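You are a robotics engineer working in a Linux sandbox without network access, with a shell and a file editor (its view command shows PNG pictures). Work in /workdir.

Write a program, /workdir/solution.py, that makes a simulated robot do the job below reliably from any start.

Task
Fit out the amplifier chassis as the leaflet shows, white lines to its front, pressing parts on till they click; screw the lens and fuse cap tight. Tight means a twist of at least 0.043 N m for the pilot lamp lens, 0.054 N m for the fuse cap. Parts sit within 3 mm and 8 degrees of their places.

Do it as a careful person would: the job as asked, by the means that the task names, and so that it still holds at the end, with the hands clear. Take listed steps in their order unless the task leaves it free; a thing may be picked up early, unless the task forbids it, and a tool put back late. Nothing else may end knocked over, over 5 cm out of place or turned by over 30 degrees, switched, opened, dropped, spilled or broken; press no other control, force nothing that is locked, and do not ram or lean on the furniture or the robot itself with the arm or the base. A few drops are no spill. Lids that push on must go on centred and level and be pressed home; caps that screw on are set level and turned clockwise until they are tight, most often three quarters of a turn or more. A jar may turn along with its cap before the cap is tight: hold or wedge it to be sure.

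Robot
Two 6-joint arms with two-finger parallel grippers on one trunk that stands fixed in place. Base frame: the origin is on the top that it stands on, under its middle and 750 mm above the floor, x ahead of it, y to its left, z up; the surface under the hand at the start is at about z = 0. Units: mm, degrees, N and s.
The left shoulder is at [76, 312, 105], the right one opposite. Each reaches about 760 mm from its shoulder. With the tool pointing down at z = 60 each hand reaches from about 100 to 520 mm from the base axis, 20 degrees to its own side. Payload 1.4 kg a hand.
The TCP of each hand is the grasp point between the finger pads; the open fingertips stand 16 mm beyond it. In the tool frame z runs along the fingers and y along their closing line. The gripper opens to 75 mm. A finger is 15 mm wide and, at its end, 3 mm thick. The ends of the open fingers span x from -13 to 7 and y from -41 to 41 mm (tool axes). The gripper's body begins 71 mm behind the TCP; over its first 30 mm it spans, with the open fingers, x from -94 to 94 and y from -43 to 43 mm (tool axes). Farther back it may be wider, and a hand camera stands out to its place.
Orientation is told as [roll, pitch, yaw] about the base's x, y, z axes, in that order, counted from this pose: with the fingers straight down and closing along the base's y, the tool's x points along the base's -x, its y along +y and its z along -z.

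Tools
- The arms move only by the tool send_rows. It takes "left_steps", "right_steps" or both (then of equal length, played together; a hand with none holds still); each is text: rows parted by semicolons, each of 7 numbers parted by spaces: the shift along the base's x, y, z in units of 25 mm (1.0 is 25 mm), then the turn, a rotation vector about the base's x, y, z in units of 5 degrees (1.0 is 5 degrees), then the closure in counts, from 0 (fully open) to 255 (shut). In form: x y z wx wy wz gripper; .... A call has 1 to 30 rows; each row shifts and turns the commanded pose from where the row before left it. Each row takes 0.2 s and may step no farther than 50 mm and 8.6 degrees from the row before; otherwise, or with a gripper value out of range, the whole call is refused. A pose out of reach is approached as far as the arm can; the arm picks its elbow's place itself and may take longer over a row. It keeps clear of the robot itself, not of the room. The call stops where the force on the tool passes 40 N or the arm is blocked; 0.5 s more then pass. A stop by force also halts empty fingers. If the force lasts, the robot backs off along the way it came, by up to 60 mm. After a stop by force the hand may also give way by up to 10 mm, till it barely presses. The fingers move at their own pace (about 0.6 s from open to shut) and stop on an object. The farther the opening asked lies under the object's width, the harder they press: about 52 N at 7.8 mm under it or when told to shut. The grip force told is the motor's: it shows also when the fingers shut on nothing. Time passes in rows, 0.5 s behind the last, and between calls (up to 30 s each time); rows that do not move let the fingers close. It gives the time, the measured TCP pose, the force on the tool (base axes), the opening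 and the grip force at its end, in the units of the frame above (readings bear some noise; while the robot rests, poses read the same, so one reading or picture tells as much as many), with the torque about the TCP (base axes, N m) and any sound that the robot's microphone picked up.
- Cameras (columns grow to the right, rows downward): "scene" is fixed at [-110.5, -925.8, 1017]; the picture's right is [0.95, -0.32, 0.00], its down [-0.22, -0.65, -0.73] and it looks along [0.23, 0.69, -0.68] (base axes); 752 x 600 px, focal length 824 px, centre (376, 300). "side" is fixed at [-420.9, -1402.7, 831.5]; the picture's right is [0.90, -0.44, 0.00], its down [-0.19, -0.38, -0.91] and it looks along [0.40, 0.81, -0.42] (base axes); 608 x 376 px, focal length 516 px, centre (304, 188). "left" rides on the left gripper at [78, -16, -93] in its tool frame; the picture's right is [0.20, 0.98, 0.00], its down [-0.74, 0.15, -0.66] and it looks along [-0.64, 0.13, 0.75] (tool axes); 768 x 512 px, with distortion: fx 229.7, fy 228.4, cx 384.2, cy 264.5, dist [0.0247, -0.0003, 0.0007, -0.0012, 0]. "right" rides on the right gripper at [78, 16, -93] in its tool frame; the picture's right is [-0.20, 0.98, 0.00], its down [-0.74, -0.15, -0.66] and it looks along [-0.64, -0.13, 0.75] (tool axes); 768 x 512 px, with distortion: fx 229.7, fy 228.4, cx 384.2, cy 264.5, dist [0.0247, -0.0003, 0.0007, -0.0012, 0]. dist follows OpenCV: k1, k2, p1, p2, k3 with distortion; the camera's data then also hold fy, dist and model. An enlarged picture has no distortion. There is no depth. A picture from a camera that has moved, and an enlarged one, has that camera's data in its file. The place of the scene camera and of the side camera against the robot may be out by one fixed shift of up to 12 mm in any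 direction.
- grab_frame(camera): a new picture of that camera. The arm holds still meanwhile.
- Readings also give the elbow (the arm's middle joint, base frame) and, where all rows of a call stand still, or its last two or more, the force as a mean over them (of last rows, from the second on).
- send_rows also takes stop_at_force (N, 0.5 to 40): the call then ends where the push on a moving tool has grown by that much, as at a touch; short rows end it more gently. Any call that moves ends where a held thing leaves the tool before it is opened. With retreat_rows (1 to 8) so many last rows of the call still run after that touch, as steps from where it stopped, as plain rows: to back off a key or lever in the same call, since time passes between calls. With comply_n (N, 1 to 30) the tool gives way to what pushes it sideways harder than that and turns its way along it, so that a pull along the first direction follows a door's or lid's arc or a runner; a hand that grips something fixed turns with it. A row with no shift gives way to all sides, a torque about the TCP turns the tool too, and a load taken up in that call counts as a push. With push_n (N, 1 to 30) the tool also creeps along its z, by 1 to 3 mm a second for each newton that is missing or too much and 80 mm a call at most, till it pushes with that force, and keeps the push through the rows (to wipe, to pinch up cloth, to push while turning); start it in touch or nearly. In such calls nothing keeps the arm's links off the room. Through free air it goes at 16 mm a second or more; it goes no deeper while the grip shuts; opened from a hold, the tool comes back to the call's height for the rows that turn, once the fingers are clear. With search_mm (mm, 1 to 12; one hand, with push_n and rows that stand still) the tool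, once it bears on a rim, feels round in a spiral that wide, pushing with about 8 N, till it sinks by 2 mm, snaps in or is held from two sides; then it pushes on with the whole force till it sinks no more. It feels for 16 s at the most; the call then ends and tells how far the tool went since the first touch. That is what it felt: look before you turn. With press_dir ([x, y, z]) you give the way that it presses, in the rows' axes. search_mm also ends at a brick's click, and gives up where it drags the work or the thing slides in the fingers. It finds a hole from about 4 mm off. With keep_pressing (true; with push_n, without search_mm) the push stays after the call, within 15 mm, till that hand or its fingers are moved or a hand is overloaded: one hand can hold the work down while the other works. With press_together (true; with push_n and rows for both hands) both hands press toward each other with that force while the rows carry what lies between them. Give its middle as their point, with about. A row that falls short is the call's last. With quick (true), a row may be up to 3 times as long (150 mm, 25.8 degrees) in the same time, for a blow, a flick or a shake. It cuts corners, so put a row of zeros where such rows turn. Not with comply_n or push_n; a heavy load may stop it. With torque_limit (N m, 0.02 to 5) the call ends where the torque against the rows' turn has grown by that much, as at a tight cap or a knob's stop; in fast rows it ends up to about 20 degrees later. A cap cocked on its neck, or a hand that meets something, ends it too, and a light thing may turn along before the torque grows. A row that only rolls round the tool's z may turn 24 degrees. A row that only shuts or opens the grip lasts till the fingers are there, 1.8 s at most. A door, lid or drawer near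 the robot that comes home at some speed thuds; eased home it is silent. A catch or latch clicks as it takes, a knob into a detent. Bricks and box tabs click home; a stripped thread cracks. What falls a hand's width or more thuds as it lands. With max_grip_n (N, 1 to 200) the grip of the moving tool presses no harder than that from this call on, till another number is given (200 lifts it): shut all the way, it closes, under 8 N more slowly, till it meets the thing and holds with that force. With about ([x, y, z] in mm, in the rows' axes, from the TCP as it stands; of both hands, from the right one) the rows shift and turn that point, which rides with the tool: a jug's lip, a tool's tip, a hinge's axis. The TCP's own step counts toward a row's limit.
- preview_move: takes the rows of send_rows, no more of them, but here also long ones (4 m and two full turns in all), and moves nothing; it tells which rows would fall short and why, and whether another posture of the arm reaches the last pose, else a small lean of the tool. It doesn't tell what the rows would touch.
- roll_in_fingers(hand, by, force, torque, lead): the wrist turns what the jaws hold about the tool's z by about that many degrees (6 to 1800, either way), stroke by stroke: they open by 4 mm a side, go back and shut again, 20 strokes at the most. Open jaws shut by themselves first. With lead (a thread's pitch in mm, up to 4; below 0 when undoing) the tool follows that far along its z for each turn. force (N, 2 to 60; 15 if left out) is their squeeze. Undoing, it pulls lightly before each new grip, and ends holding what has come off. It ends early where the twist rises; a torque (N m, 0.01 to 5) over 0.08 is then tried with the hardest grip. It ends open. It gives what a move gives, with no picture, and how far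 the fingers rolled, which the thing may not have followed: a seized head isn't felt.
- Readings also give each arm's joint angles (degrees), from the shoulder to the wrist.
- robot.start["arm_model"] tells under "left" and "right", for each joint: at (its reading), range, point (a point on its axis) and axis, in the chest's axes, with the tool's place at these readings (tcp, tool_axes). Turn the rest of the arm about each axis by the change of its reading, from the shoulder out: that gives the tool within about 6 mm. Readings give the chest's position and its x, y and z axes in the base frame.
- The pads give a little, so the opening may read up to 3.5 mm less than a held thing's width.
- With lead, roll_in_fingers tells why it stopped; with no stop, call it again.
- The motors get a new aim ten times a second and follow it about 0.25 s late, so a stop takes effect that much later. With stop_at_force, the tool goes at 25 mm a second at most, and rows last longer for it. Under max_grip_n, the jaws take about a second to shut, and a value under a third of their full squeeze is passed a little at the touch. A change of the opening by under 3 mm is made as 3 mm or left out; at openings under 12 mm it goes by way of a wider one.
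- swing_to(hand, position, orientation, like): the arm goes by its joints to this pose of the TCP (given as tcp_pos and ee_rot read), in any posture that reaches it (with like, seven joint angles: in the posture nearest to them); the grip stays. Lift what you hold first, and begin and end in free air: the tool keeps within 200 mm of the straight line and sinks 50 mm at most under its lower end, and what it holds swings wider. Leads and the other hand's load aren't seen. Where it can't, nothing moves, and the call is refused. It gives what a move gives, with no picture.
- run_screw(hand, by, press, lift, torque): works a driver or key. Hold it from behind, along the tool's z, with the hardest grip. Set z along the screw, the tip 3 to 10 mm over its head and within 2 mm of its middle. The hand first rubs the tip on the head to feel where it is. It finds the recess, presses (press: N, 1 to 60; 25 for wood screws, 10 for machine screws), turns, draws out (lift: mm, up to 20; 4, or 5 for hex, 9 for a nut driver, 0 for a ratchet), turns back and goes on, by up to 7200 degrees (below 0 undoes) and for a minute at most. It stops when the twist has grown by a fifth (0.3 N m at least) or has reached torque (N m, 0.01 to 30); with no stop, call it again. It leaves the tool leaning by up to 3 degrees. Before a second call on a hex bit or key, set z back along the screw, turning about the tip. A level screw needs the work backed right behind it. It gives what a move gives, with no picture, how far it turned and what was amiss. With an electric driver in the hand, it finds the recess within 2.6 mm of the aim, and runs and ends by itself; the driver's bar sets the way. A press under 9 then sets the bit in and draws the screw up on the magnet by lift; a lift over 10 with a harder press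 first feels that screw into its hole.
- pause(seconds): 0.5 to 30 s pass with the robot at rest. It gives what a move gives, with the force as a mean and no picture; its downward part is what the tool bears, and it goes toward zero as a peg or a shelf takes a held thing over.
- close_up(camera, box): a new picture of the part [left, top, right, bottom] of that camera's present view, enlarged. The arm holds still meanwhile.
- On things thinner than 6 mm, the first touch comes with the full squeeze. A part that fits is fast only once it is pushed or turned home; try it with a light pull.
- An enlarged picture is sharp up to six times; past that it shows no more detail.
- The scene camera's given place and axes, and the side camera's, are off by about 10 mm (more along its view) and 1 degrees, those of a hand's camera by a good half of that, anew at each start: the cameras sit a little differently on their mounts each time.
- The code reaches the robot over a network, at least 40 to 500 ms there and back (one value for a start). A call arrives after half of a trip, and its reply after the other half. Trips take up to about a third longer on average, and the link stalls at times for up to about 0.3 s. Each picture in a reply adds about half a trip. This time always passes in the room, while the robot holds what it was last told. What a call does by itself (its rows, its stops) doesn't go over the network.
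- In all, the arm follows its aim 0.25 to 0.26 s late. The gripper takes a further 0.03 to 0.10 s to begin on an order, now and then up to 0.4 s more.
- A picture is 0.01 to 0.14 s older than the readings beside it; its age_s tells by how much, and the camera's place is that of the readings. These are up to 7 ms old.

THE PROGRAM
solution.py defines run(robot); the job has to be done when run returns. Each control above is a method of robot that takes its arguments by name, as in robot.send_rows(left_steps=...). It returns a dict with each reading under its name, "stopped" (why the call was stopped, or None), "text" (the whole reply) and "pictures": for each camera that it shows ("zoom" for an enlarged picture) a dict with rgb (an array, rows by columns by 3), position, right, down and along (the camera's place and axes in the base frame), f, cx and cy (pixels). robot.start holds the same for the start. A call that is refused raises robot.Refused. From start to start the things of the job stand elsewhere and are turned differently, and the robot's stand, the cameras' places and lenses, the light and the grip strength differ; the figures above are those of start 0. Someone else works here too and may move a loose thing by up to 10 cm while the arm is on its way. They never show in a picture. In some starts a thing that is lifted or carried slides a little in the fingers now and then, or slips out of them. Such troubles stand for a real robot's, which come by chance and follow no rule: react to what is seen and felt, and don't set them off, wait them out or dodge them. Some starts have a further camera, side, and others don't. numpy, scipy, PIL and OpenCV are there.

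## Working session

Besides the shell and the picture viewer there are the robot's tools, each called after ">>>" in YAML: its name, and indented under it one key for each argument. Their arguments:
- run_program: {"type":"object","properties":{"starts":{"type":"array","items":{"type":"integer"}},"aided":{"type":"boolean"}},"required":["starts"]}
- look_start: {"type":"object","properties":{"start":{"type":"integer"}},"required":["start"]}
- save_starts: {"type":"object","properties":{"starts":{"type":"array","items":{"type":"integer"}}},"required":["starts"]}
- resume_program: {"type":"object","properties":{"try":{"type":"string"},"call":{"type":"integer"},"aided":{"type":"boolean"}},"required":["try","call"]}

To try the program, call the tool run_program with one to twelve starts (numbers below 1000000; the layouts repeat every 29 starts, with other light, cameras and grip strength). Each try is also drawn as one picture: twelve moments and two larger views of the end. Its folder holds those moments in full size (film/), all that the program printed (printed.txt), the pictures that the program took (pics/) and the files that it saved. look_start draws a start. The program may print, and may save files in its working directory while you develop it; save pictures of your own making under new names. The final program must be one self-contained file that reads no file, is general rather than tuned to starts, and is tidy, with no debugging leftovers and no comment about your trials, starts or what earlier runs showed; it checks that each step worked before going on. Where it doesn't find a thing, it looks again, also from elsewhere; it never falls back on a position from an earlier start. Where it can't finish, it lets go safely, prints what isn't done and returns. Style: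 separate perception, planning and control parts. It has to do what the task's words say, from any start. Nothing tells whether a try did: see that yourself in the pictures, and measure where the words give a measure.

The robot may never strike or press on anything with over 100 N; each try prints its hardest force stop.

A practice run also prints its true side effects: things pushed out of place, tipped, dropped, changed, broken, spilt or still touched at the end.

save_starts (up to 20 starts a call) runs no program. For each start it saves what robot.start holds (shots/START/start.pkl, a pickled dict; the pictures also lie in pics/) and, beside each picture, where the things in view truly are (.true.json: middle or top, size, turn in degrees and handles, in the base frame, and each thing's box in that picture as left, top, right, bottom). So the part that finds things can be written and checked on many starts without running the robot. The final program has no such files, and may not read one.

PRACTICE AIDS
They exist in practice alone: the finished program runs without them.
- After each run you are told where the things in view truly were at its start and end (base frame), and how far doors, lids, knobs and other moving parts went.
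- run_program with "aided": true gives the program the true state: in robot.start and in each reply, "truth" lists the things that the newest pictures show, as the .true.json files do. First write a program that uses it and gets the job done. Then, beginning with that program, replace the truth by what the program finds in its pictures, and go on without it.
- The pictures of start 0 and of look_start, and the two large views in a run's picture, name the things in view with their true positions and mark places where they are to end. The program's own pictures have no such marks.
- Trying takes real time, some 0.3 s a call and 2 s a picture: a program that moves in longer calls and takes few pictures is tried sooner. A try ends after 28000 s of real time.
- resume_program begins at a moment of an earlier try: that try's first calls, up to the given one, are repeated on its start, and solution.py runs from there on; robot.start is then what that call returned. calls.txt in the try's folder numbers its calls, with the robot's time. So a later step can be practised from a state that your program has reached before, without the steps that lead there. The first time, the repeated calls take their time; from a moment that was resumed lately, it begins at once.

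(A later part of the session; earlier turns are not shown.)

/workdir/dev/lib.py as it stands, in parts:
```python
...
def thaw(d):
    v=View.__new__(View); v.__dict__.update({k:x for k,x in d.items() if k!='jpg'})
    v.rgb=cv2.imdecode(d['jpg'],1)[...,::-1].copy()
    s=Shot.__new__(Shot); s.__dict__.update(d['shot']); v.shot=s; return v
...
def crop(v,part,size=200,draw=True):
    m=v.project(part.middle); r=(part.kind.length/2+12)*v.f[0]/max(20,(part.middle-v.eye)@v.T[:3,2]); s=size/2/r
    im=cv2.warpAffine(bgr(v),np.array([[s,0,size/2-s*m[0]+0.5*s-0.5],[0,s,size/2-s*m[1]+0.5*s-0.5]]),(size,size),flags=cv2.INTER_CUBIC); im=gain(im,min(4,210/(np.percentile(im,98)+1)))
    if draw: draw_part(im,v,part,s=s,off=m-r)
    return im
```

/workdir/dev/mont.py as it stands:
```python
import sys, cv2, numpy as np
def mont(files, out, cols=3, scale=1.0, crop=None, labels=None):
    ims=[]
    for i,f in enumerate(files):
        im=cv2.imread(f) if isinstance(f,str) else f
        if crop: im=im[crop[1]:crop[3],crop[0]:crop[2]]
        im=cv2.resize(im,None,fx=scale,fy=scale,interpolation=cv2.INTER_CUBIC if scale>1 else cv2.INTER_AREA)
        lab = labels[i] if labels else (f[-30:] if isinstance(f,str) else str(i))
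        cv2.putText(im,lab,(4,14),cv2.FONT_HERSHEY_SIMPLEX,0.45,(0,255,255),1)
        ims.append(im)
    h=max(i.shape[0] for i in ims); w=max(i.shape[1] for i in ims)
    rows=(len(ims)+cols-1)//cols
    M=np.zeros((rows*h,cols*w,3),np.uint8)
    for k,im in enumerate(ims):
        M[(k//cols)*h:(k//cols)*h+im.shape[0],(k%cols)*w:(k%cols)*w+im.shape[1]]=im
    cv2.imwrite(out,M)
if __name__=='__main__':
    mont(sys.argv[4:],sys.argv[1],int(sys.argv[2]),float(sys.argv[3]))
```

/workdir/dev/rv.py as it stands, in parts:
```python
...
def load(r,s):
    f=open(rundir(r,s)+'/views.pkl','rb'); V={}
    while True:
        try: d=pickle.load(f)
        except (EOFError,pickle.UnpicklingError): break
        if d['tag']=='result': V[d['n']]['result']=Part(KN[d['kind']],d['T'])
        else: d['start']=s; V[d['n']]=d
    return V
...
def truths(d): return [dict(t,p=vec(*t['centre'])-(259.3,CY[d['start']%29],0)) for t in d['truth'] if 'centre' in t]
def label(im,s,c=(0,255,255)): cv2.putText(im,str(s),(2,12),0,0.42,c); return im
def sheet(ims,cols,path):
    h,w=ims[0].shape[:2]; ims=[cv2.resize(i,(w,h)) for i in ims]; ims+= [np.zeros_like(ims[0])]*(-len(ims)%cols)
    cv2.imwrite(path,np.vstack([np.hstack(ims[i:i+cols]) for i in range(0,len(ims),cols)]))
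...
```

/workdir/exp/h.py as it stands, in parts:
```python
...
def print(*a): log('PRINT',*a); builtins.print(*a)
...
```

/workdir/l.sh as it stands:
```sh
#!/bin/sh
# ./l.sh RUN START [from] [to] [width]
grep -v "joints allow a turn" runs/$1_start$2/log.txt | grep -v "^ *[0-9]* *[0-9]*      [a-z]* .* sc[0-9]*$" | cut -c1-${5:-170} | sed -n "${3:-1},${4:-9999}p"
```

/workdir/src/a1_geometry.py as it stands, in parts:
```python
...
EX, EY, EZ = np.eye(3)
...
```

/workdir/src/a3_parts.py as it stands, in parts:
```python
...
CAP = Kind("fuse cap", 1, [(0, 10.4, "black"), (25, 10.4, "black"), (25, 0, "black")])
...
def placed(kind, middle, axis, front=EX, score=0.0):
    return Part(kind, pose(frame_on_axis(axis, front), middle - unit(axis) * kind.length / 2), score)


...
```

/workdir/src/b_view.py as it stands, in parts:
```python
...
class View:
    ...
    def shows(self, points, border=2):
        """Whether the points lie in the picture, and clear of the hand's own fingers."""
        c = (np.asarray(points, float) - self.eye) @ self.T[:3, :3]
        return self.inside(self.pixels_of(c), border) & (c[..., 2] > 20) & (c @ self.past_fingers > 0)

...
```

```bash
cd /workdir; for s in 147 148 152 159 164; do grep "SEAT \|LEFT\|SURVEY" runs/027_start$s/log.txt | grep "cpu" | sed 's/\[.*\]//' | awk '{printf "%s/%s/%s/%s  ", $1,$2,$(NF-4),$NF} END {print ""}'; done; ./l.sh 027 164 1 2000 150 | sed -n '/SEAT fuse holder fuse /,$p' | cut -c1-150 | head -150
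```

```text
43/74/26/186  79/138/38/297  82/140/39/303  104/171/40/376  138/222/43/514  186/316/49/721  208/356/51/839  246/421/56/965  287/489/60/1101  334/574/69/1253  379/662/76/1403  426/753/82/1574  492/879/90/1828  539/1127/283/2338  
44/66/27/183  80/104/39/268  83/106/39/275  105/137/41/371  177/250/49/605  237/342/56/819  279/410/60/985  320/468/64/1096  383/572/73/1352  478/713/85/1686  524/786/91/1849  599/910/107/2104  657/1008/118/2313  704/1159/229/2628  
43/66/26/184  79/113/39/278  79/113/39/278  103/151/40/414  162/244/48/622  184/276/50/697  422/642/87/1457  450/699/89/1620  493/761/94/1748  552/854/100/1969  595/932/106/2109  640/1010/112/2267  694/1099/119/2495  741/1310/286/2884  
43/68/26/178  79/119/38/276  82/121/39/282  104/146/40/345  127/175/42/489  179/274/46/959  248/385/55/1197  384/570/72/1551  480/702/86/1844  555/822/98/2115  649/979/129/2730  708/1078/139/2937  771/1184/147/3191  818/1365/287/3497  
43/72/25/172  81/125/39/277  81/125/39/277  106/162/40/387  172/281/49/658  230/378/56/856  275/456/61/1034  296/486/62/1096  353/580/71/1261  411/672/78/1434  459/768/82/1625  518/880/93/1842  611/1056/106/2216  635/1092/109/2293  725/1278/112/2893  804/1494/118/3669  842/1579/126/3860  906/1692/137/4150  928/1728/141/4245  972/1801/146/4380  1015/1881/150/4539  
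 611  1056 SEAT fuse holder fuse cpu 106 mem 325 real 2216
 611  1056  TAKE left SEAT c6.2 [-41.9 247.1 24.9] t0 lean0 h36 gap6 tool0>0 to [-59. -160. 61.] t0
 614  1063   again #81 cam0.6 True moved 0.5 like 0.39 fuse [-41.7 247.2 24.5] t0.0 | err [ 0.6 0.2 -0.5] t0
 618  1068   grip moved [-1.7 -2. -1. ] foot[-41.7 247.2 8.5] t0.0 F[1.4 0.4 0.3] Mz-0.02 gap5.0 g55 aim[1. 1. 1.7]
 619  1070   taken True foot[-42.8 244.4 30.4] t0.6 F[0.8 0.3 -0.9] Mz-0.02 gap5.0 g55 aim[0.9 1.4 3.1]
 623  1079   inhand #82 cam0.2  by [-0.2 0.4 0.2] like 0.12 fuse [ -58.5 -157.5 103.4] t0.2 | err [-0.2 -0.5 -0.6] t1
 628  1086     glide 1 foot[-58.6 -160.8 73.1] t0.2 F[-0.4 0.3 0.3] Mz0.06 gap5.0 g55 aim[-0.4 0.7 -1.1]
 628  1086   slip_past True
 629  1087     glide 1 foot[-59. -161.5 62.1] t0.4 F[1.4 -0.3 0.5] Mz-0.02 gap5.0 g55 aim[0.1 1.3 -1.1]
 630  1088     glide 1 foot[-58.6 -161.4 61.4] t0.4 F[-0.1 -0.4 4.9] Mz-0.02 gap5.0 g55 aim[-0.4 1.2 -4.4]
 631  1089     glide 1 foot[-58.3 -160.3 61.6] t0.4 F[-0.6 0. -0.5] Mz-0.01 gap5.0 g55 aim[-0.8 0.1 -0.5]
 631  1089   touch_down None
 632  1090   release foot[-58.3 -160.3 61.6] t0.4 F[-0.6 0. -0.5] Mz-0.01 gap5.0 g55 aim[-0.8 0.1 -0.5] moved [-0.6 -0.7 -0.2]
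 635  1092   onseat #83 cam0.4 True like 0.18 fuse [ -59. -160. 77.] t0.0 | err [0.3 0. 2. ] t0
 635  1092 SEAT pilot lamp pilot lamp lens cpu 109 mem 325 real 2293
 635  1092  TAKE left SEAT c22.9 [69.9 -272.7 17.4] t0 lean0 h18 gap19 tool0>0 to [-59. -95. 59.5] t0
 639  1102   again #84 unplaced cam0.0 True moved 1.1 like 0.76 pilot lam [ 68.9 -272.6 17.1] t0.0 | err [ 0.2 -0.6 0.1] t0
 643  1108   grip moved [-0.1 0.1 -0.1] foot[68.9 -272.6 9.6] t0.0 F[1.1 -0.5 0.9] Mz-0.02 gap17.8 g16 aim[0.8 -1. 0.5]
 644  1110   taken True foot[68.2 -269.4 30. ] t0.3 F[-1.9 2.8 -0.4] Mz-0.02 gap17.8 g16 aim[-0.2 -2.2 4.6]
 644  1110   sweep (96, -4)
 645  1115    travel off 5.2/1.0 5s [-54.7 3. 108. 71.1 2.2 18.8] [-54. 3.5 108.7 70.6 3. 19.3]
 647  1115   inhand #85 cam0.7  by [0.5 0.4 -0.2] like 0.40 pilot lam [-59.6 -96.3 86.5] t0.8 | err [ 0.7 -0.3 -1.5] t1
 649  1118     glide 1 foot[-58.5 -95.5 61.7] t0.2 F[-0.1 1.2 1.1] Mz-0.05 gap17.8 g15 aim[-0.5 0.6 -0.7]
 650  1124     glide 26 foot[-58.4 -95.4 61.5] t0.2 F[0. -0.9 8.5] Mz-0.02 gap17.8 g16 aim[-0.6 0.5 -6.8]
 650  1124   slip_past True
 650  1124   sweep (4, -96)
 651  1129   twist 96 got 96 False foot[-57.5 -96. 61.4] t0.8 F[-1. 1.3 2.8] Mz-0.01 gap17.8 g16 aim[-1.2 1.1 -4.2]
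 653  1131   release foot[-58. -96.1 61.6] t0.7 F[0.1 1.8 -1.2] Mz-0.02 gap17.8 g16 aim[-0.8 1.2 -0.3] moved [-0. 0.1 -0.4]
 655  1136   grip moved [0.3 0.4 -1. ] foot[-59. -95. 61.2] t0.0 F[-0.1 -1.1 0.3] Mz-0.01 gap18.0 g14 aim[0.1 0. 0.4]
 656  1140   twist 96 got 96 False foot[-58. -96.2 60.3] t0.6 F[-0.1 -0.7 2.6] Mz0.01 gap17.8 g15 aim[-0.9 1.8 -3. ]
 658  1143   release foot[-58.1 -95.6 60.5] t0.5 F[0.5 0.2 0.3] Mz0.01 gap17.8 g16 aim[-0.9 1.2 0.8] moved [-0. 1.3 -0.1]
 661  1149   grip moved [-0.5 0.9 -0.1] foot[-59. -95. 61.] t0.0 F[0. 0.1 -0.6] Mz0.02 gap18.2 g14 aim[-0.2 -0.7 0.4]
 662  1153   twist 96 got 96 False foot[-57.6 -95.5 60.3] t0.6 F[0.6 -1. 3.1] Mz0.01 gap18.2 g15 aim[-1.8 0.9 -3.2]
 664  1155   release foot[-58.1 -95.3 60.5] t0.5 F[-0.5 0.8 0.7] Mz-0.02 gap18.2 g14 aim[-1.4 0.7 0.6] moved [-0. 1.1 -0.1]
 667  1161     settle 1.0/0.3 > 2.4/0.1 in 2
 668  1162   grip moved [-0.1 -0. -0.1] foot[-59. -95. 60.7] t0.0 F[0.5 0.6 -0.5] Mz0.03 gap18.0 g16 aim[0.9 -1.2 2.1]
 669  1167   twist 96 got 95 False foot[-57.7 -95.4 60.3] t0.9 F[0.1 -1.5 2.4] Mz0.02 gap17.8 g15 aim[-2.6 0.5 -1.7]
 671  1169   release foot[-58.2 -95.3 60.5] t1.0 F[1.2 -0.8 -0.5] Mz-0.01 gap17.8 g15 aim[-2.1 0.4 2.1] moved [-2. 0.5 0.4]
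 675  1176   grip moved [0.3 -0.2 -0.1] foot[-59. -95. 60.5] t0.0 F[-0.9 0.5 1. ] Mz0.01 gap18.0 g14 aim[0. -0.5 0.2]
 676  1180   twist 96 got 96 False foot[-57.4 -95.2 60.1] t0.3 F[0. 2.2 1.2] Mz0.02 gap18.0 g15 aim[-2.1 0.6 -1.7]
 678  1183   release foot[-57.5 -95.1 60.2] t0.3 F[-0.5 0.7 0.1] Mz0.01 gap18.0 g14 aim[-2. 0.5 0.2] moved [-0.2 -0.1 -0.1]
 680  1188   grip moved [0.4 1.1 -0.9] foot[-59. -95. 60.2] t0.0 F[-0.2 -0.8 0.6] Mz-0.02 gap18.2 g14 aim[-0.2 -0.7 0.3]
 681  1192   twist 96 got 95 False foot[-57.7 -95.3 59.6] t0.5 F[0.3 -1.5 2.7] Mz0.04 gap18.0 g16 aim[-1.7 0.7 -1.4]
 683  1194   release foot[-57.9 -95.4 59.7] t0.4 F[-0.2 -0.8 0.4] Mz0.02 gap18.0 g16 aim[-1.7 0.7 0.5] moved [0.2 -0. -0.1]
 686  1200   grip moved [-0.2 0.5 -0.6] foot[-59. -95. 59.9] t0.0 F[-0.2 0.8 0.3] Mz-0.03 gap17.8 g14 aim[0.2 -0.6 1.4]
 687  1207   twist 96 got 96 False foot[-58. -95.7 59.6] t0.3 F[0.4 -0.5 2. ] Mz0.03 gap17.8 g14 aim[-1.5 1.2 -0.5]
 689  1209   release foot[-57.9 -95.6 59.6] t0.2 F[0.3 -0.4 -0.3] Mz0.02 gap17.8 g14 aim[-1.8 0.9 1.5] moved [-0.1 0.2 0. ]
 691  1214   grip moved [0.1 1.2 -0.6] foot[-59. -95. 59.7] t0.0 F[-1.5 -0.1 1. ] Mz-0.04 gap18.2 g14 aim[0.2 -1.6 0.6]
 692  1218   twist 96 got 96 False foot[-58.3 -96. 59.1] t0.9 F[0.2 -1.2 1.9] Mz0.01 gap18.2 g14 aim[-2. 1.1 -1.1]
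 694  1220   release foot[-58.7 -95.6 59.2] t0.8 F[2. -0.6 0.1] Mz0.02 gap18.2 g14 aim[-1.7 0.7 0.9] moved [-1. 0.8 -0.3]
 696  1226   grip moved [0.5 0.3 -0.6] foot[-59. -95. 59.5] t0.0 F[2.3 -1.1 0.8] Mz-0.01 gap18.0 g16 aim[0. 0.2 0.8]
 697  1230   twist 96 got 96 False foot[-57.4 -95.2 59.3] t0.5 F[0.1 -0.8 1.9] Mz0.04 gap18.0 g16 aim[-1.3 0.9 -0.9]
 699  1232   release foot[-57.6 -95.2 59.4] t0.4 F[1. -0.9 0.3] Mz-0.03 gap18.0 g16 aim[-1.3 0.8 1. ] moved [-0.3 0. -0.1]
 703  1240   grip moved [0. -0.4 -0.1] foot[-59. -95. 59.5] t0.0 F[0.6 0.5 -0.2] Mz0.03 gap17.8 g16 aim[-0.1 0.1 0.7]
 704  1244   twist 96 got 96 False foot[-57.7 -95.3 59.2] t0.1 F[0.4 -0.8 1.4] Mz0.01 gap17.8 g15 aim[-1.2 1. -1. ]
 706  1246   release foot[-58. -95.3 59.2] t0.1 F[1.3 -0.5 0. ] Mz-0.03 gap17.8 g16 aim[-1. 0.8 1. ] moved [0.1 0.1 0. ]
 709  1251     settle 2.5/0.5 > 1.3/0.4 in 2
 710  1253   grip moved [-0.1 -0.9 -0.3] foot[-59. -95. 59.5] t0.0 F[1.5 -0.7 -0.7] Mz-0.05 gap18.0 g16 aim[0.1 -0. 1.1]
 711  1259   twist 96 got 96 False foot[-57.4 -95.3 59.6] t0.6 F[0.8 -2.4 0.5] Mz0.00 gap18.0 g16 aim[-1.8 0.7 -1. ]
 713  1261   release foot[-57.5 -95. 59.7] t0.6 F[0.8 -1.7 -0.5] Mz0.02 gap18.0 g16 aim[-1.7 0.4 0.9] moved [-0.5 1. 0.1]
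 716  1267   grip moved [0.1 0.9 -0.8] foot[-59. -95. 59.5] t0.0 F[-0.5 -0.4 0. ] Mz0.01 gap18.2 g14 aim[-0.1 -0.6 1.1]
 717  1271    > stopped in row 8 (left hand): the torque grew by the amount asked; the commanded pose is now the measured one
 718  1272   twist 96 got 37 True foot[-59.1 -96.8 59.5] t0.6 F[0.3 0.2 0.1] Mz-0.06 gap17.8 g14 aim[-0.1 -0. -0. ]
 719  1273    > stopped in row 3 (left hand): the torque grew by the amount asked; the commanded pose is now the measured one
 720  1275   twist 60 got 5 True foot[-59. -95.9 59.5] t0.4 F[0.5 0.8 -0.9] Mz-0.03 gap17.8 g15 aim[0. 0. -0.1]
 722  1277   release foot[-59.6 -95.7 59.5] t0.2 F[1. 0.2 0.3] Mz-0.02 gap17.8 g14 aim[-0.2 0.4 1. ] moved [0.1 -0.2 -0.1]
 725  1278   onseat #86 cam0.4 True like 0.64 pilot lam [-59. -95. 67.] t0.0 | err [0.3 0. 0. ] t0
 725  1278 SEAT fuse holder fuse cap cpu 112 mem 325 real 2893
 725  1278  TAKE left SEAT c5.6 [-112.1 -119. 21.3] t0 lean0 h28 gap21 tool0>0 to [-59. -160. 70.5] t0
 726  1283    get_clear left [0. -0.8 15.7]
 729  1287   again #87 cam0.6 True moved 2.0 like 0.94 fuse cap [-112.3 -119.7 19.5] t0.0 | err [ 0. -0.7 -2.5] t0
 733  1292   grip moved [-0.2 0.9 -1.1] foot[-112.3 -119.7 7. ] t0.0 F[-0.7 -0.2 0.1] Mz-0.02 gap20.0 g32 aim[-0.1 -0.9 1.6]
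 734  1294   taken True foot[-112.8 -117.2 28.6] t1.0 F[0. 0.4 -0.6] Mz0.00 gap20.0 g32 aim[-0.1 -1.8 3.3]
 734  1294   sweep (120, -12)
 737  1300   inhand #88 cam0.8  by [0.7 0.4 0.1] like 0.95 fuse cap [ -59.3 -159.9 111.8] t0.3 | err [ 1. -0.9 -2.2] t1
 740  1305     glide 1 foot[-58.5 -160.1 76.6] t0.2 F[1. 0.8 4.7] Mz-0.02 gap19.8 g32 aim[-0.5 0.2 -4.6]
 741  1311     glide 26 foot[-59.2 -160.3 76.7] t0.3 F[1.3 -1.8 6.2] Mz0.02 gap19.8 g32 aim[0.2 0.2 -7.1]
 742  1317     glide 26 foot[-59.6 -160.4 76.5] t0.1 F[1.6 -1.7 8.3] Mz-0.02 gap19.8 g32 aim[0.7 0.5 -6.9]
 743  1324     glide 26 foot[-59.6 -160. 76.7] t0.3 F[-0.7 -0.7 5.5] Mz-0.02 gap19.8 g32 aim[0.5 0.1 -7.1]
 744  1330     glide 26 foot[-59.1 -161. 76.8] t0.1 F[-0.2 -1.1 5.5] Mz-0.02 gap19.8 g32 aim[0.1 0.9 -7.1]
 745  1336     glide 26 foot[-59.4 -159.9 76.7] t0.1 F[0.6 -1.2 4.7] Mz-0.02 gap19.8 g32 aim[0.3 -0.2 -7. ]
 746  1342     glide 26 foot[-59. -159.7 76.6] t0.1 F[0.8 1.1 6.6] Mz-0.02 gap19.8 g32 aim[-0. -0.4 -7. ]
 746  1342   slip_past False
 747  1344     glide 1 foot[-58.7 -160.1 82.9] t0.3 F[-0.1 0.1 0.1] Mz0.02 gap19.8 g32 aim[-0.4 0.2 1.7]
 747  1344   is_stuck False
 749  1348    get_clear left [0.6 -1.1 20.2]
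 752  1349   inhand #89 cam0.6  by [-0.2 0.8 -0.5] like 1.05 fuse cap [ -59.1 -159.7 109.2] t0.3 | err [ 1.2 -1.7 -2.8] t0
 754  1353     glide 1 foot[-58.3 -159.9 76. ] t0.7 F[0.3 -0.5 3.5] Mz0.00 gap19.8 g32 aim[-0.6 -0.4 -4. ]
 755  1359     glide 26 foot[-59. -160. 76.] t1.0 F[0.3 -0.4 4.4] Mz0.01 gap19.8 g32 aim[0.3 -0.4 -6.9]
 756  1365     glide 26 foot[-60.1 -159. 76. ] t0.5 F[0. -1.3 6.5] Mz0.00 gap19.8 g31 aim[1.2 -1.2 -6.9]
 757  1372     glide 26 foot[-59.4 -159.7 76. ] t0.7 F[0.4 -1.3 6.3] Mz0.01 gap19.8 g32 aim[0.6 -0.4 -7. ]
 758  1378     glide 26 foot[-57.7 -161.2 72.4] t0.9 F[2.3 -1.9 4.9] Mz-0.01 gap19.8 g32 aim[-1. 0.9 -3.3]
 758  1378   slip_past True
 758  1378   sweep (108, -128)
 759  1383   twist 126 got 126 False foot[-59. -162. 71.8] t0.6 F[0.2 -1.1 2.8] Mz0.01 gap19.8 g32 aim[-0.1 1.8 -3.9]
 761  1386   release foot[-59.1 -161.7 71.9] t0.5 F[0. 0.5 -0.7] Mz-0.03 gap19.8 g32 aim[0. 1.5 -0. ] moved [-0.3 0.8 -0.3]
 764  1395   grip moved [-0.1 0. 0. ] foot[-59. -160. 71.9] t0.0 F[-0.1 0.4 0. ] Mz0.02 gap20.0 g32 aim[0.5 -0.1 -0.8]
 766  1405   twist 234 got 234 False foot[-59.8 -161. 70.7] t0.8 F[0.7 -1. 2.2] Mz0.06 gap20.0 g32 aim[0.5 1.8 -4.6]
 768  1408   release foot[-60.5 -160.9 70.7] t0.7 F[-0.1 -0.2 -0.1] Mz0.01 gap20.0 g32 aim[1.1 1.7 -0.6] moved [-0.5 0.5 -1. ]
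 771  1417   grip moved [-0.6 0.4 -0.5] foot[-59. -160. 70.9] t0.0 F[0.2 -0.4 0.1] Mz-0.01 gap19.8 g31 aim[0.4 -0.5 1. ]
 773  1429   twist 234 got 234 False foot[-60.1 -160.9 70.3] t0.6 F[0.3 -2.1 1.8] Mz0.05 gap19.5 g31 aim[1.1 1.9 -0.7]
 775  1431   release foot[-60.2 -160.6 70.3] t0.4 F[0. -1.3 -0.5] Mz0.04 gap19.5 g31 aim[1.2 1.6 1.3] moved [-0.5 1.7 -0.1]
 779  1441   grip moved [0.2 0.1 -0. ] foot[-59. -160. 70.5] t0.0 F[0.6 0.6 -0.9] Mz0.00 gap20.0 g32 aim[0. -0.1 0.5]
 781  1451   twist 234 got 234 False foot[-58.8 -160.5 69.7] t0.3 F[1.6 -0.3 -0.1] Mz0.05 gap20.0 g32 aim[-0.2 1.6 -0.7]
 783  1453   release foot[-59. -160.7 70. ] t0.2 F[1.6 -2.7 0.9] Mz0.04 gap20.0 g32 aim[-0.1 1.8 1. ] moved [-0.3 2. 0.3]
 786  1462   grip moved [-0.9 0.8 -0.1] foot[-59. -160. 70.5] t0.0 F[-0.2 1.3 0.8] Mz0.04 gap19.8 g31 aim[0.4 -0.3 0.2]
 788  1472   twist 234 got 234 False foot[-59.9 -160.7 69.8] t0.4 F[-0.8 0.4 0.1] Mz0.07 gap19.8 g32 aim[0.8 1.7 -1.1]
 790  1474   release foot[-59.9 -160.5 69.8] t0.3 F[-1. 0.1 -0.7] Mz-0.04 gap19.8 g31 aim[0.7 1.6 0.9] moved [0.2 0.4 -0.4]
 795  1485   grip moved [-0.1 -0.3 0.9] foot[-59. -160. 70.5] t0.0 F[0.4 0.5 1.2] Mz-0.03 gap20.0 g31 aim[0.8 0.1 -0.7]
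 796  1486    > stopped in row 3 (left hand): the torque grew by the amount asked; the commanded pose is now the measured one
 797  1488   twist 234 got 13 True foot[-57.9 -160.2 70.2] t0.5 F[-0.3 -1. 1.1] Mz0.03 gap20.0 g31 aim[0. 0.1 -0. ]
 798  1489    > stopped in row 3 (left hand): the torque grew by the amount asked; the commanded pose is now the measured one
 799  1490   twist 222 got 4 True foot[-58.4 -160.5 70.1] t0.5 F[0.1 0. 0.8] Mz-0.02 gap20.0 g32 aim[-0. 0. 0.]
 801  1493   release foot[-58.7 -160.7 70. ] t0.3 F[0.6 1.6 0.8] Mz0.03 gap20.0 g32 aim[0.9 0.1 -0.2] moved [0.4 -0. 0.1]
 804  1494   onseat #90 cam0.2 True like 0.94 fuse cap [ -59. -160. 83.] t0.0 | err [0.3 0. 0. ] t0
 804  1494 SEAT shaft 1 red knob cpu 118 mem 325 real 3669
 804  1494  TAKE left SEAT c10.8 [17.6 -247.6 19. ] t0 lean12 h21 gap19 tool12>12 to [-59. 165. 61.] t0
 807  1502   again #91 unplaced cam0.0 False moved 0.0 like -0.50 red knob [ 17.6 -247.6 19. ] t0.0 l-159
 807  1502  SEARCH red knob [17.6 -247.6 19. ]
 812  1515  searched True ['red knob [ -72.8 -280.5 18.7] t0.0 l-68? | err [ 0.5 -0.5 0.7] t0 dl113']
 812  1515   taken False 
 812  1515  TAKE left SEAT c6.8 [-72.8 -280.5 18.7] t0 lean0 h22 gap19 tool0>0 to [-59. 165. 61.] t0
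 817  1529   again #93 cam0.3 True moved 0.6 like 0.88 red knob [ -73.2 -280.5 18.2] t0.0 l178 | err [ 0.1 -0.5 0.2] t0 dl-1
 817  1529   taken False 
 817  1529  TAKE left SEAT c11.3 [-73.2 -280.5 18.2] t0 lean12 h21 gap19 tool12>12 to [-59. 165. 61.] t0
 820  1535   again #94 cam0.7 True moved 1.4 like 0.84 red knob [ -72.2 -281. 17.3] t0.0 l177 | err [ 1.1 -1. -0.7] t0 dl-2
 824  1541   grip moved [0.1 -0.3 1.6] foot[-72.2 -281. 8. ] t0.0 F[0.3 -0.9 -0.2] Mz-0.01 gap17.8 g55 aim[-0.6 -0.4 -1.1]
 825  1543   taken True foot[-71.9 -277.6 26. ] t0.8 F[-0.6 1. -0.3] Mz-0.01 gap17.8 g56 aim[0.2 -2.8 7. ]
 826  1546    get_clear left [-0.8 0.4 4.4]
 830  1556   inhand #95 cam0.4  by [1.3 -1.2 0.7] like 0.58 red knob [-57.2 163.4 91.1] t0.2 l178 | err [ 0.1 -2.6 -1.9] t1 dl-4
 833  1560     glide 1 foot[-58.9 165.5 71.4] t0.2 F[0.2 0.7 10.3] Mz-0.02 gap18.0 g55 aim[-0.1 -0.5 -6.4]
 834  1566     glide 26 foot[-58.3 165.6 71.6] t0.5 F[0.3 0.9 7.1] Mz0.00 gap18.0 g55 aim[-0.5 -0.5 -7.2]
 835  1572     glide 26 foot[-58.5 164.1 64.9] t0.3 F[0.3 0.2 1.2] Mz0.01 gap18.0 g55 aim[-0.4 0.8 -0.4]
 835  1572   slip_past True
 836  1574   press 12 foot[-58.7 163.4 61. ] t0.4 F[0.3 -0.2 7.8] Mz0.01 gap18.0 g55 aim[-6.6 -1.2 -8. ] 
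 837  1575    > heard: snap
 837  1575   press 20 foot[-59. 163.3 58.2] t0.5 F[1.6 -2.8 18.4] Mz0.07 gap18.0 g55 aim[-11.2 -3.3 -16.7] CLICK
 839  1578   release foot[-58.6 163.4 60. ] t0.3 F[0.4 -1.8 0.2] Mz0.07 gap18.0 g55 aim[-0.4 1.5 1. ] moved [-0.2 0.6 0.2]
 842  1579   onseat #96 cam0.6 True like 0.69 red knob [-59. 165. 70.3] t0.0 l-174 | err [ 0.3 0. -0.7] t0 dl3
 842  1579 SEAT shaft 2 black knob cpu 126 mem 325 real 3860
 842  1579  TAKE right park c23.7 [7.5 -314.5 19.9] t0 lean0 h22 gap19 tool0>0 to [-65. -260. 9.] t0
 846  1589   again #97 cam0.2 True moved 2.1 like 0.76 black kno [ 7.4 -313.9 17.9] t0.0 l-125 | err [ 0.7 0.1 -0.1] t0 dl0
 850  1594   grip moved [-0.8 -0.7 -0.7] foot[7.4 -313.9 8.6] t0.0 F[0.4 -0.6 -0.6] Mz-0.01 gap17.8 g54 aim[0.2 -0.1 0.2]
 851  1596   taken True foot[7. -314.4 30.9] t0.4 F[0.1 0.4 0.2] Mz-0.01 gap17.8 g55 aim[0. 0.4 2.7]
 855  1605   inhand #98 unplaced cam0.0  by [-0.1 1.2 0.5] like 0.84 black kno [ -62.2 -258.9 35.8] t0.2 l74 | err [ 0.1 0.1 -0.2] t0 dl-18
 856  1608     glide 1 foot[-65. -258.2 10.2] t0.2 F[-0.6 0.1 0.1] Mz0.06 gap17.8 g55 aim[-0. -1.9 -1.3]
 857  1609     glide 1 foot[-65.2 -258.1 9. ] t0.3 F[0.2 -0.7 3.6] Mz0.00 gap17.8 g55 aim[0.3 -1.9 -4. ]
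 858  1610     glide 1 foot[-65.6 -258.5 9.1] t0.3 F[0.1 0.6 -0.2] Mz0.02 gap17.8 g55 aim[0.7 -1.5 -0.5]
 858  1610   touch_down None
 860  1613   release foot[-65.6 -258.5 9.1] t0.3 F[0.1 0.6 -0.2] Mz0.02 gap17.8 g55 aim[0.7 -1.5 -0.5] moved [-1.1 -1. -1.4]
```

```bash
cd /workdir; grep -h "fuse cap" runs/027_start*/log.txt | grep " sc[0-9]" | cut -c1-120; grep -h "again.*False\|searched" runs/027_start*/log.txt | grep -v fuse | cut -c1-170; grep -n "def crop" -A22 dev/lib.py; python - <<'E'
exec(open('/workdir/dev/rv.py').read())
V=load(27,164); ims=[]
for n in (84,85,86,87,88,89,90):
    d=V[n]; v=thaw(d)
    t=[t for t in truths(d) if t['name'].startswith('fuse cap')]
    if t and v.shows(t[0]['p']):
        t=t[0]; print(n,t['p'],t.get('size'))
        q=placed(CAP,t['p'],EZ); ims.append(label(crop(v,q,400,True),n))
sheet(ims,3,'v/a.png')
E
```

```text
  79   138      fuse cap [ -65.7 -234. 21.8] t0.0 | err [ 0.6 0. -0.2] t0 sc54
  80   104      fuse cap [ -74.5 -227.1 22. ] t0.0 | err [ 0.8 -0.1 0. ] t0 sc48
  79   102      fuse cap [ 89.8 -434.8 20.8] t180.0 | err [ 1.1 0.2 -1.2] t0 sc50
  79   113      fuse cap [ -89.7 -292.7 21.1] t180.0 | err [ 0.6 -0.7 -0.9] t0 sc64
  80   139      fuse cap [ -50.9 -306.1 20.8] t180.0 | err [ 0.4 -0.1 -1.2] t0 sc69
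  79   144      fuse cap [-123.6 -110.8 20.8] t0.0 | err [ 0.7 0.2 -1.2] t0 sc41
  79   125      fuse cap [ -41.5 -237.5 22.1] t0.0 | err [ 0.8 -0.5 0.1] t0 sc43
  79   103      fuse cap [ -48.7 -422.1 21.7] t0.0 | err [ 0.6 -0.1 -0.3] t0 sc76
  79   119      fuse cap [-115.6 -132.5 21.8] t0.0 | err [ 0.7 0.5 -0.2] t0 sc60
  79   130      fuse cap [ -70.8 -281.2 21.3] t0.0 | err [ 0.5 -0.2 -0.7] t0 sc52
  81   125      fuse cap [-112.1 -119. 21.3] t0.0 | err [ 0.2 0. -0.7] t0 sc45
  80   121      fuse cap [ -45.7 -261.8 21.8] t0.0 | err [ 0.6 0.2 -0.2] t0 sc48
 286   432  searched True ['capacitor [123.7 493.8 16.4] t88.5 l34? | err [ 1. -0.2 0.4] t90']
 322   485  searched True ['preamp tu [ -9.9 218.7 21.5] t90.0 | err [ 0.4 -0.3 2.5] t90']
 550   942  searched True ['shield [ -98.2 -202.3 22.5] t90.0 | err [ 0.1 -0.3 1.5] t90']
 807  1502   again #91 unplaced cam0.0 False moved 0.0 like -0.50 red knob [ 17.6 -247.6 19. ] t0.0 l-159
 812  1515  searched True ['red knob [ -72.8 -280.5 18.7] t0.0 l-68? | err [ 0.5 -0.5 0.7] t0 dl113']
73:def crop(v,part,size=200,draw=True):
74-    m=v.project(part.middle); r=(part.kind.length/2+12)*v.f[0]/max(20,(part.middle-v.eye)@v.T[:3,2]); s=size/2/r
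75-    im=cv2.warpAffine(bgr(v),np.array([[s,0,size/2-s*m[0]+0.5*s-0.5],[0,s,size/2-s*m[1]+0.5*s-0.5]]),(size,size),flags=cv2.INTER_CUBIC); im=gain(im,min(4,210/(np.percentile(im,98)+1)))
76-    if draw: draw_part(im,v,part,s=s,off=m-r)
77-    return im
85 [-112.3 -119.    22. ] [21.0, 21.0, 25.0]
87 [-112.3 -119.    22. ] [21.0, 21.0, 25.0]
```

View /workdir/v/a.png

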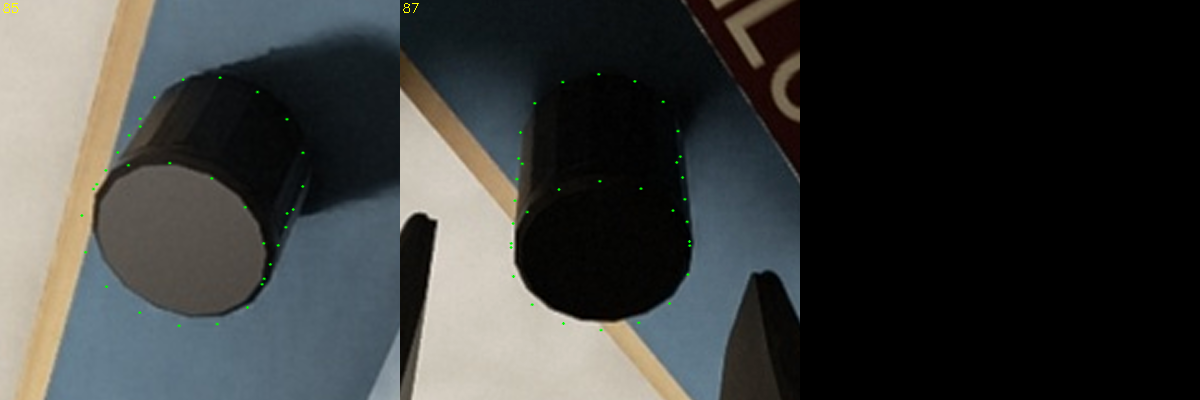

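```bash
cd /workdir; sed -n 1,72p dev/lib.py | cut -c1-220; python - <<'E'
import json,glob,collections
C=collections.defaultdict(collections.Counter)
for s in range(29):
    seen=set()
    for f in glob.glob(f'/workdir/shots/{s}/pics/*.true.json'):
        d=json.load(open(f))
        for t in (d if isinstance(d,list) else d.get('things',[])):
            k=(t['name'],tuple(t.get('centre',())))
            if k not in seen and 'tilt' in t: seen.add(k); C[t['name'][:14]][int(round(t['tilt']/10)*10)]+=1
for k,v in C.items(): print(k,dict(v))
E
```

```text
import pickle,sys,glob,json,os,time
for _f in sorted(glob.glob('/workdir/src/*.py')): exec(compile(open(_f).read(),_f,'exec'))
sys.path.insert(0,'/workdir/dev')
from mont import mont
np.set_printoptions(precision=2,suppress=True,linewidth=170)
def loadlog(d):
    L=pickle.load(open(d+'/log.pkl','rb'))
    return L
def getview(d,i,L=None):
    L=L or loadlog(d); p=dict(L[i]); p['rgb']=cv2.imread(f'{d}/p{i:03d}.jpg')[...,::-1]; v=View(p); v.meta=L[i]; return v
def picview(d,name):
    p=json.load(open(f'{d}/pics/{name}.json')); p['rgb']=cv2.imread(f'{d}/pics/{name}.png')[...,::-1]; return View(p)
def rectify(v,z,x0,x1,y0,y1,s=2,grid=50):
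    X,Y=np.meshgrid(np.arange(x1,x0,-1/s),np.arange(y1,y0,-1/s),indexing='ij')
    px=v.project(np.stack([X,Y,np.full_like(X,z)],-1)); im=v.sample(px,v.rgb); im[~v.inside(px,0)]=0
    im=np.ascontiguousarray(im[...,::-1]).astype(np.uint8)
    if grid:
        for x in range(-1000,1000,grid):
            if x0<x<x1: r=int((x1-x)*s); im[r,::4]=(0,255,255); cv2.putText(im,str(x),(0,r-2),0,0.35,(0,255,255))
            if y0<x<y1: c=int((y1-x)*s); im[::4,c]=(0,255,255); cv2.putText(im,str(x),(c+1,im.shape[0]-3),0,0.35,(0,255,255))
    return im
def bgr(v): return np.ascontiguousarray(v.rgb[...,::-1]).astype(np.uint8)
def dots(im,px,c=(0,255,0),s=1):
    for p in np.asarray(px).reshape(-1,2):
        if np.all(np.abs(p)<5000): cv2.circle(im,(int((p[0]*s-0.5)*8),int((p[1]*s-0.5)*8)),6,c,-1,cv2.LINE_AA,3)
def thaw(d):
    v=View.__new__(View); v.__dict__.update({k:x for k,x in d.items() if k!='jpg'})
    v.rgb=cv2.imdecode(d['jpg'],1)[...,::-1].copy()
    s=Shot.__new__(Shot); s.__dict__.update(d['shot']); v.shot=s; return v
def data(d):
    return pickle.load(open(d+'/data.pkl','rb'))
def views(d,tag=None,arm=None):
    return [thaw(v) for v in data(d)['views'] if (tag is None or v['tag']==tag) and (arm is None or v.get('arm')==arm)]
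SURVEY={int(os.path.dirname(f).split('start')[1]):os.path.dirname(f) for f in sorted(glob.glob('/workdir/runs/01[0-2]_start*/data.pkl'))}
CY={0:100,1:200,2:100,3:200,4:200,5:200,6:200,7:50,8:100,9:200,10:100,11:150,12:200,13:200,14:150,15:50,16:100,17:100,18:150,19:200,20:200,21:200,22:200,23:150,24:100,25:100,26:100,27:50,28:150}
def truth(s):
    out={}
    T=list(data(SURVEY[s])['truth']) if s in SURVEY else []
    for f in glob.glob(f'/workdir/shots/{s}/pics/*.true.json'): T+=json.load(open(f))['things']
    for t in T:
        if 'centre' in t: out[(t['name'],tuple(t['centre']))]=dict(t,p=vec(*t['centre'])-(259.3,CY[s],0))
    return list(out.values())
def gain(im,g=None):
    g=g or 200/np.percentile(im,95); return np.clip(im*g,0,255).astype(np.uint8)
def draw_solids(im,v,solids,c=(0,255,0),s=1):
    import itertools
    for so in solids:
        h=so.half
        if so.round:
            a=np.linspace(0,2*np.pi,24); L=[np.stack([h[0]*np.cos(a),h[0]*np.sin(a),0*a+z],1) for z in(-h[2],h[2])]
        else:
            C=[vec(*k)*h for k in itertools.product((-1,1),repeat=3)]; L=[np.linspace(a,b,30) for a in C for b in C if (a!=b).sum()==1 and (a<=b).all()]
        for l in L:
            P=apply(so.T,l); P[:,2]=np.maximum(P[:,2],0); ok=((P-v.eye)@v.T[:3,2]>0.35*np.linalg.norm(P-v.eye,axis=1)); px=v.project(P)[ok]*s-0.5
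            if len(px)>1: cv2.polylines(im,[np.clip(px*8,-1e5,1e5).astype(np.int32)],False,c,1,cv2.LINE_AA,3)
    return im
cv2.setNumThreads(1)
KINDS=[POWER,RECTIFIER,CAPACITOR,PREAMP,SHIELD,FUSE,LENS,CAP,BLACK_KNOB,RED_KNOB]
NAMES={POWER:'power',RECTIFIER:'rect',CAPACITOR:'filter',PREAMP:'preamp',SHIELD:'tube sh',FUSE:'mains',LENS:'pilot',CAP:'fuse cap',BLACK_KNOB:'ampl',RED_KNOB:'ampl'}
def survey_scans(s,arm,idx):
    D=data(SURVEY[s]); x=D['x'][arm]; sd=1 if arm=='left' else -1; out=[]
    fy=300*sd-CY[s]; room=Room(floors()+fixtures()+furniture()+[block((-240,-158,fy-105,fy+105),15),post(vec(-199,fy,130),45)])
    V=[v for v in D['views'] if v['tag']=='zoom' and v['arm']==arm]
    for i in idx:
        if i>=len(V): continue
        v=thaw(V[i]); tool=v.T@inv(nudged(pose(p=CAMERA_AT),x[19:25])@pose(p=-CAMERA_AT)@v.shot.lens); b=hand_balls(75,sd)
        v.hand=np.column_stack([apply(tool,b[:,:3]),b[:,3]]); out.append(Scan(v,room,norm(v.eye-v.target)))
    return out
def draw_part(im,v,part,c=(0,255,0),s=1,off=(0,0)):
    pr=probes_of(part.kind); tw=unit(v.eye-part.middle); row=int(round(angle_between(tw,part.axis)/5))
    P=apply(pose(frame_on_axis(part.axis,tw+1e-3*EX) if abs(tw@part.axis)<0.99 else np.column_stack([cross(unit(cross(part.axis,tw)),part.axis),unit(cross(part.axis,tw)),part.axis]),part.T[:3,3]),pr.edges[pr.edge_weights
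    if ((P-v.eye)@v.T[:3,2]).min()>20: dots(im,v.project(P)-off,c,s)
mains fuse {0: 22, 10: 2}
power tube {90: 27, 10: 4, 0: 27}
rectifier tube {90: 20, 0: 8, 100: 1}
filter capacit {90: 14, 0: 14, 10: 1}
preamp tube {0: 17, 90: 67, 40: 1, 100: 1, 20: 1}
tube shield {90: 45, 0: 39, 110: 1, 100: 2}
fuse cap {0: 27}
pilot lamp len {0: 28}
amplifier knob {0: 95}
```

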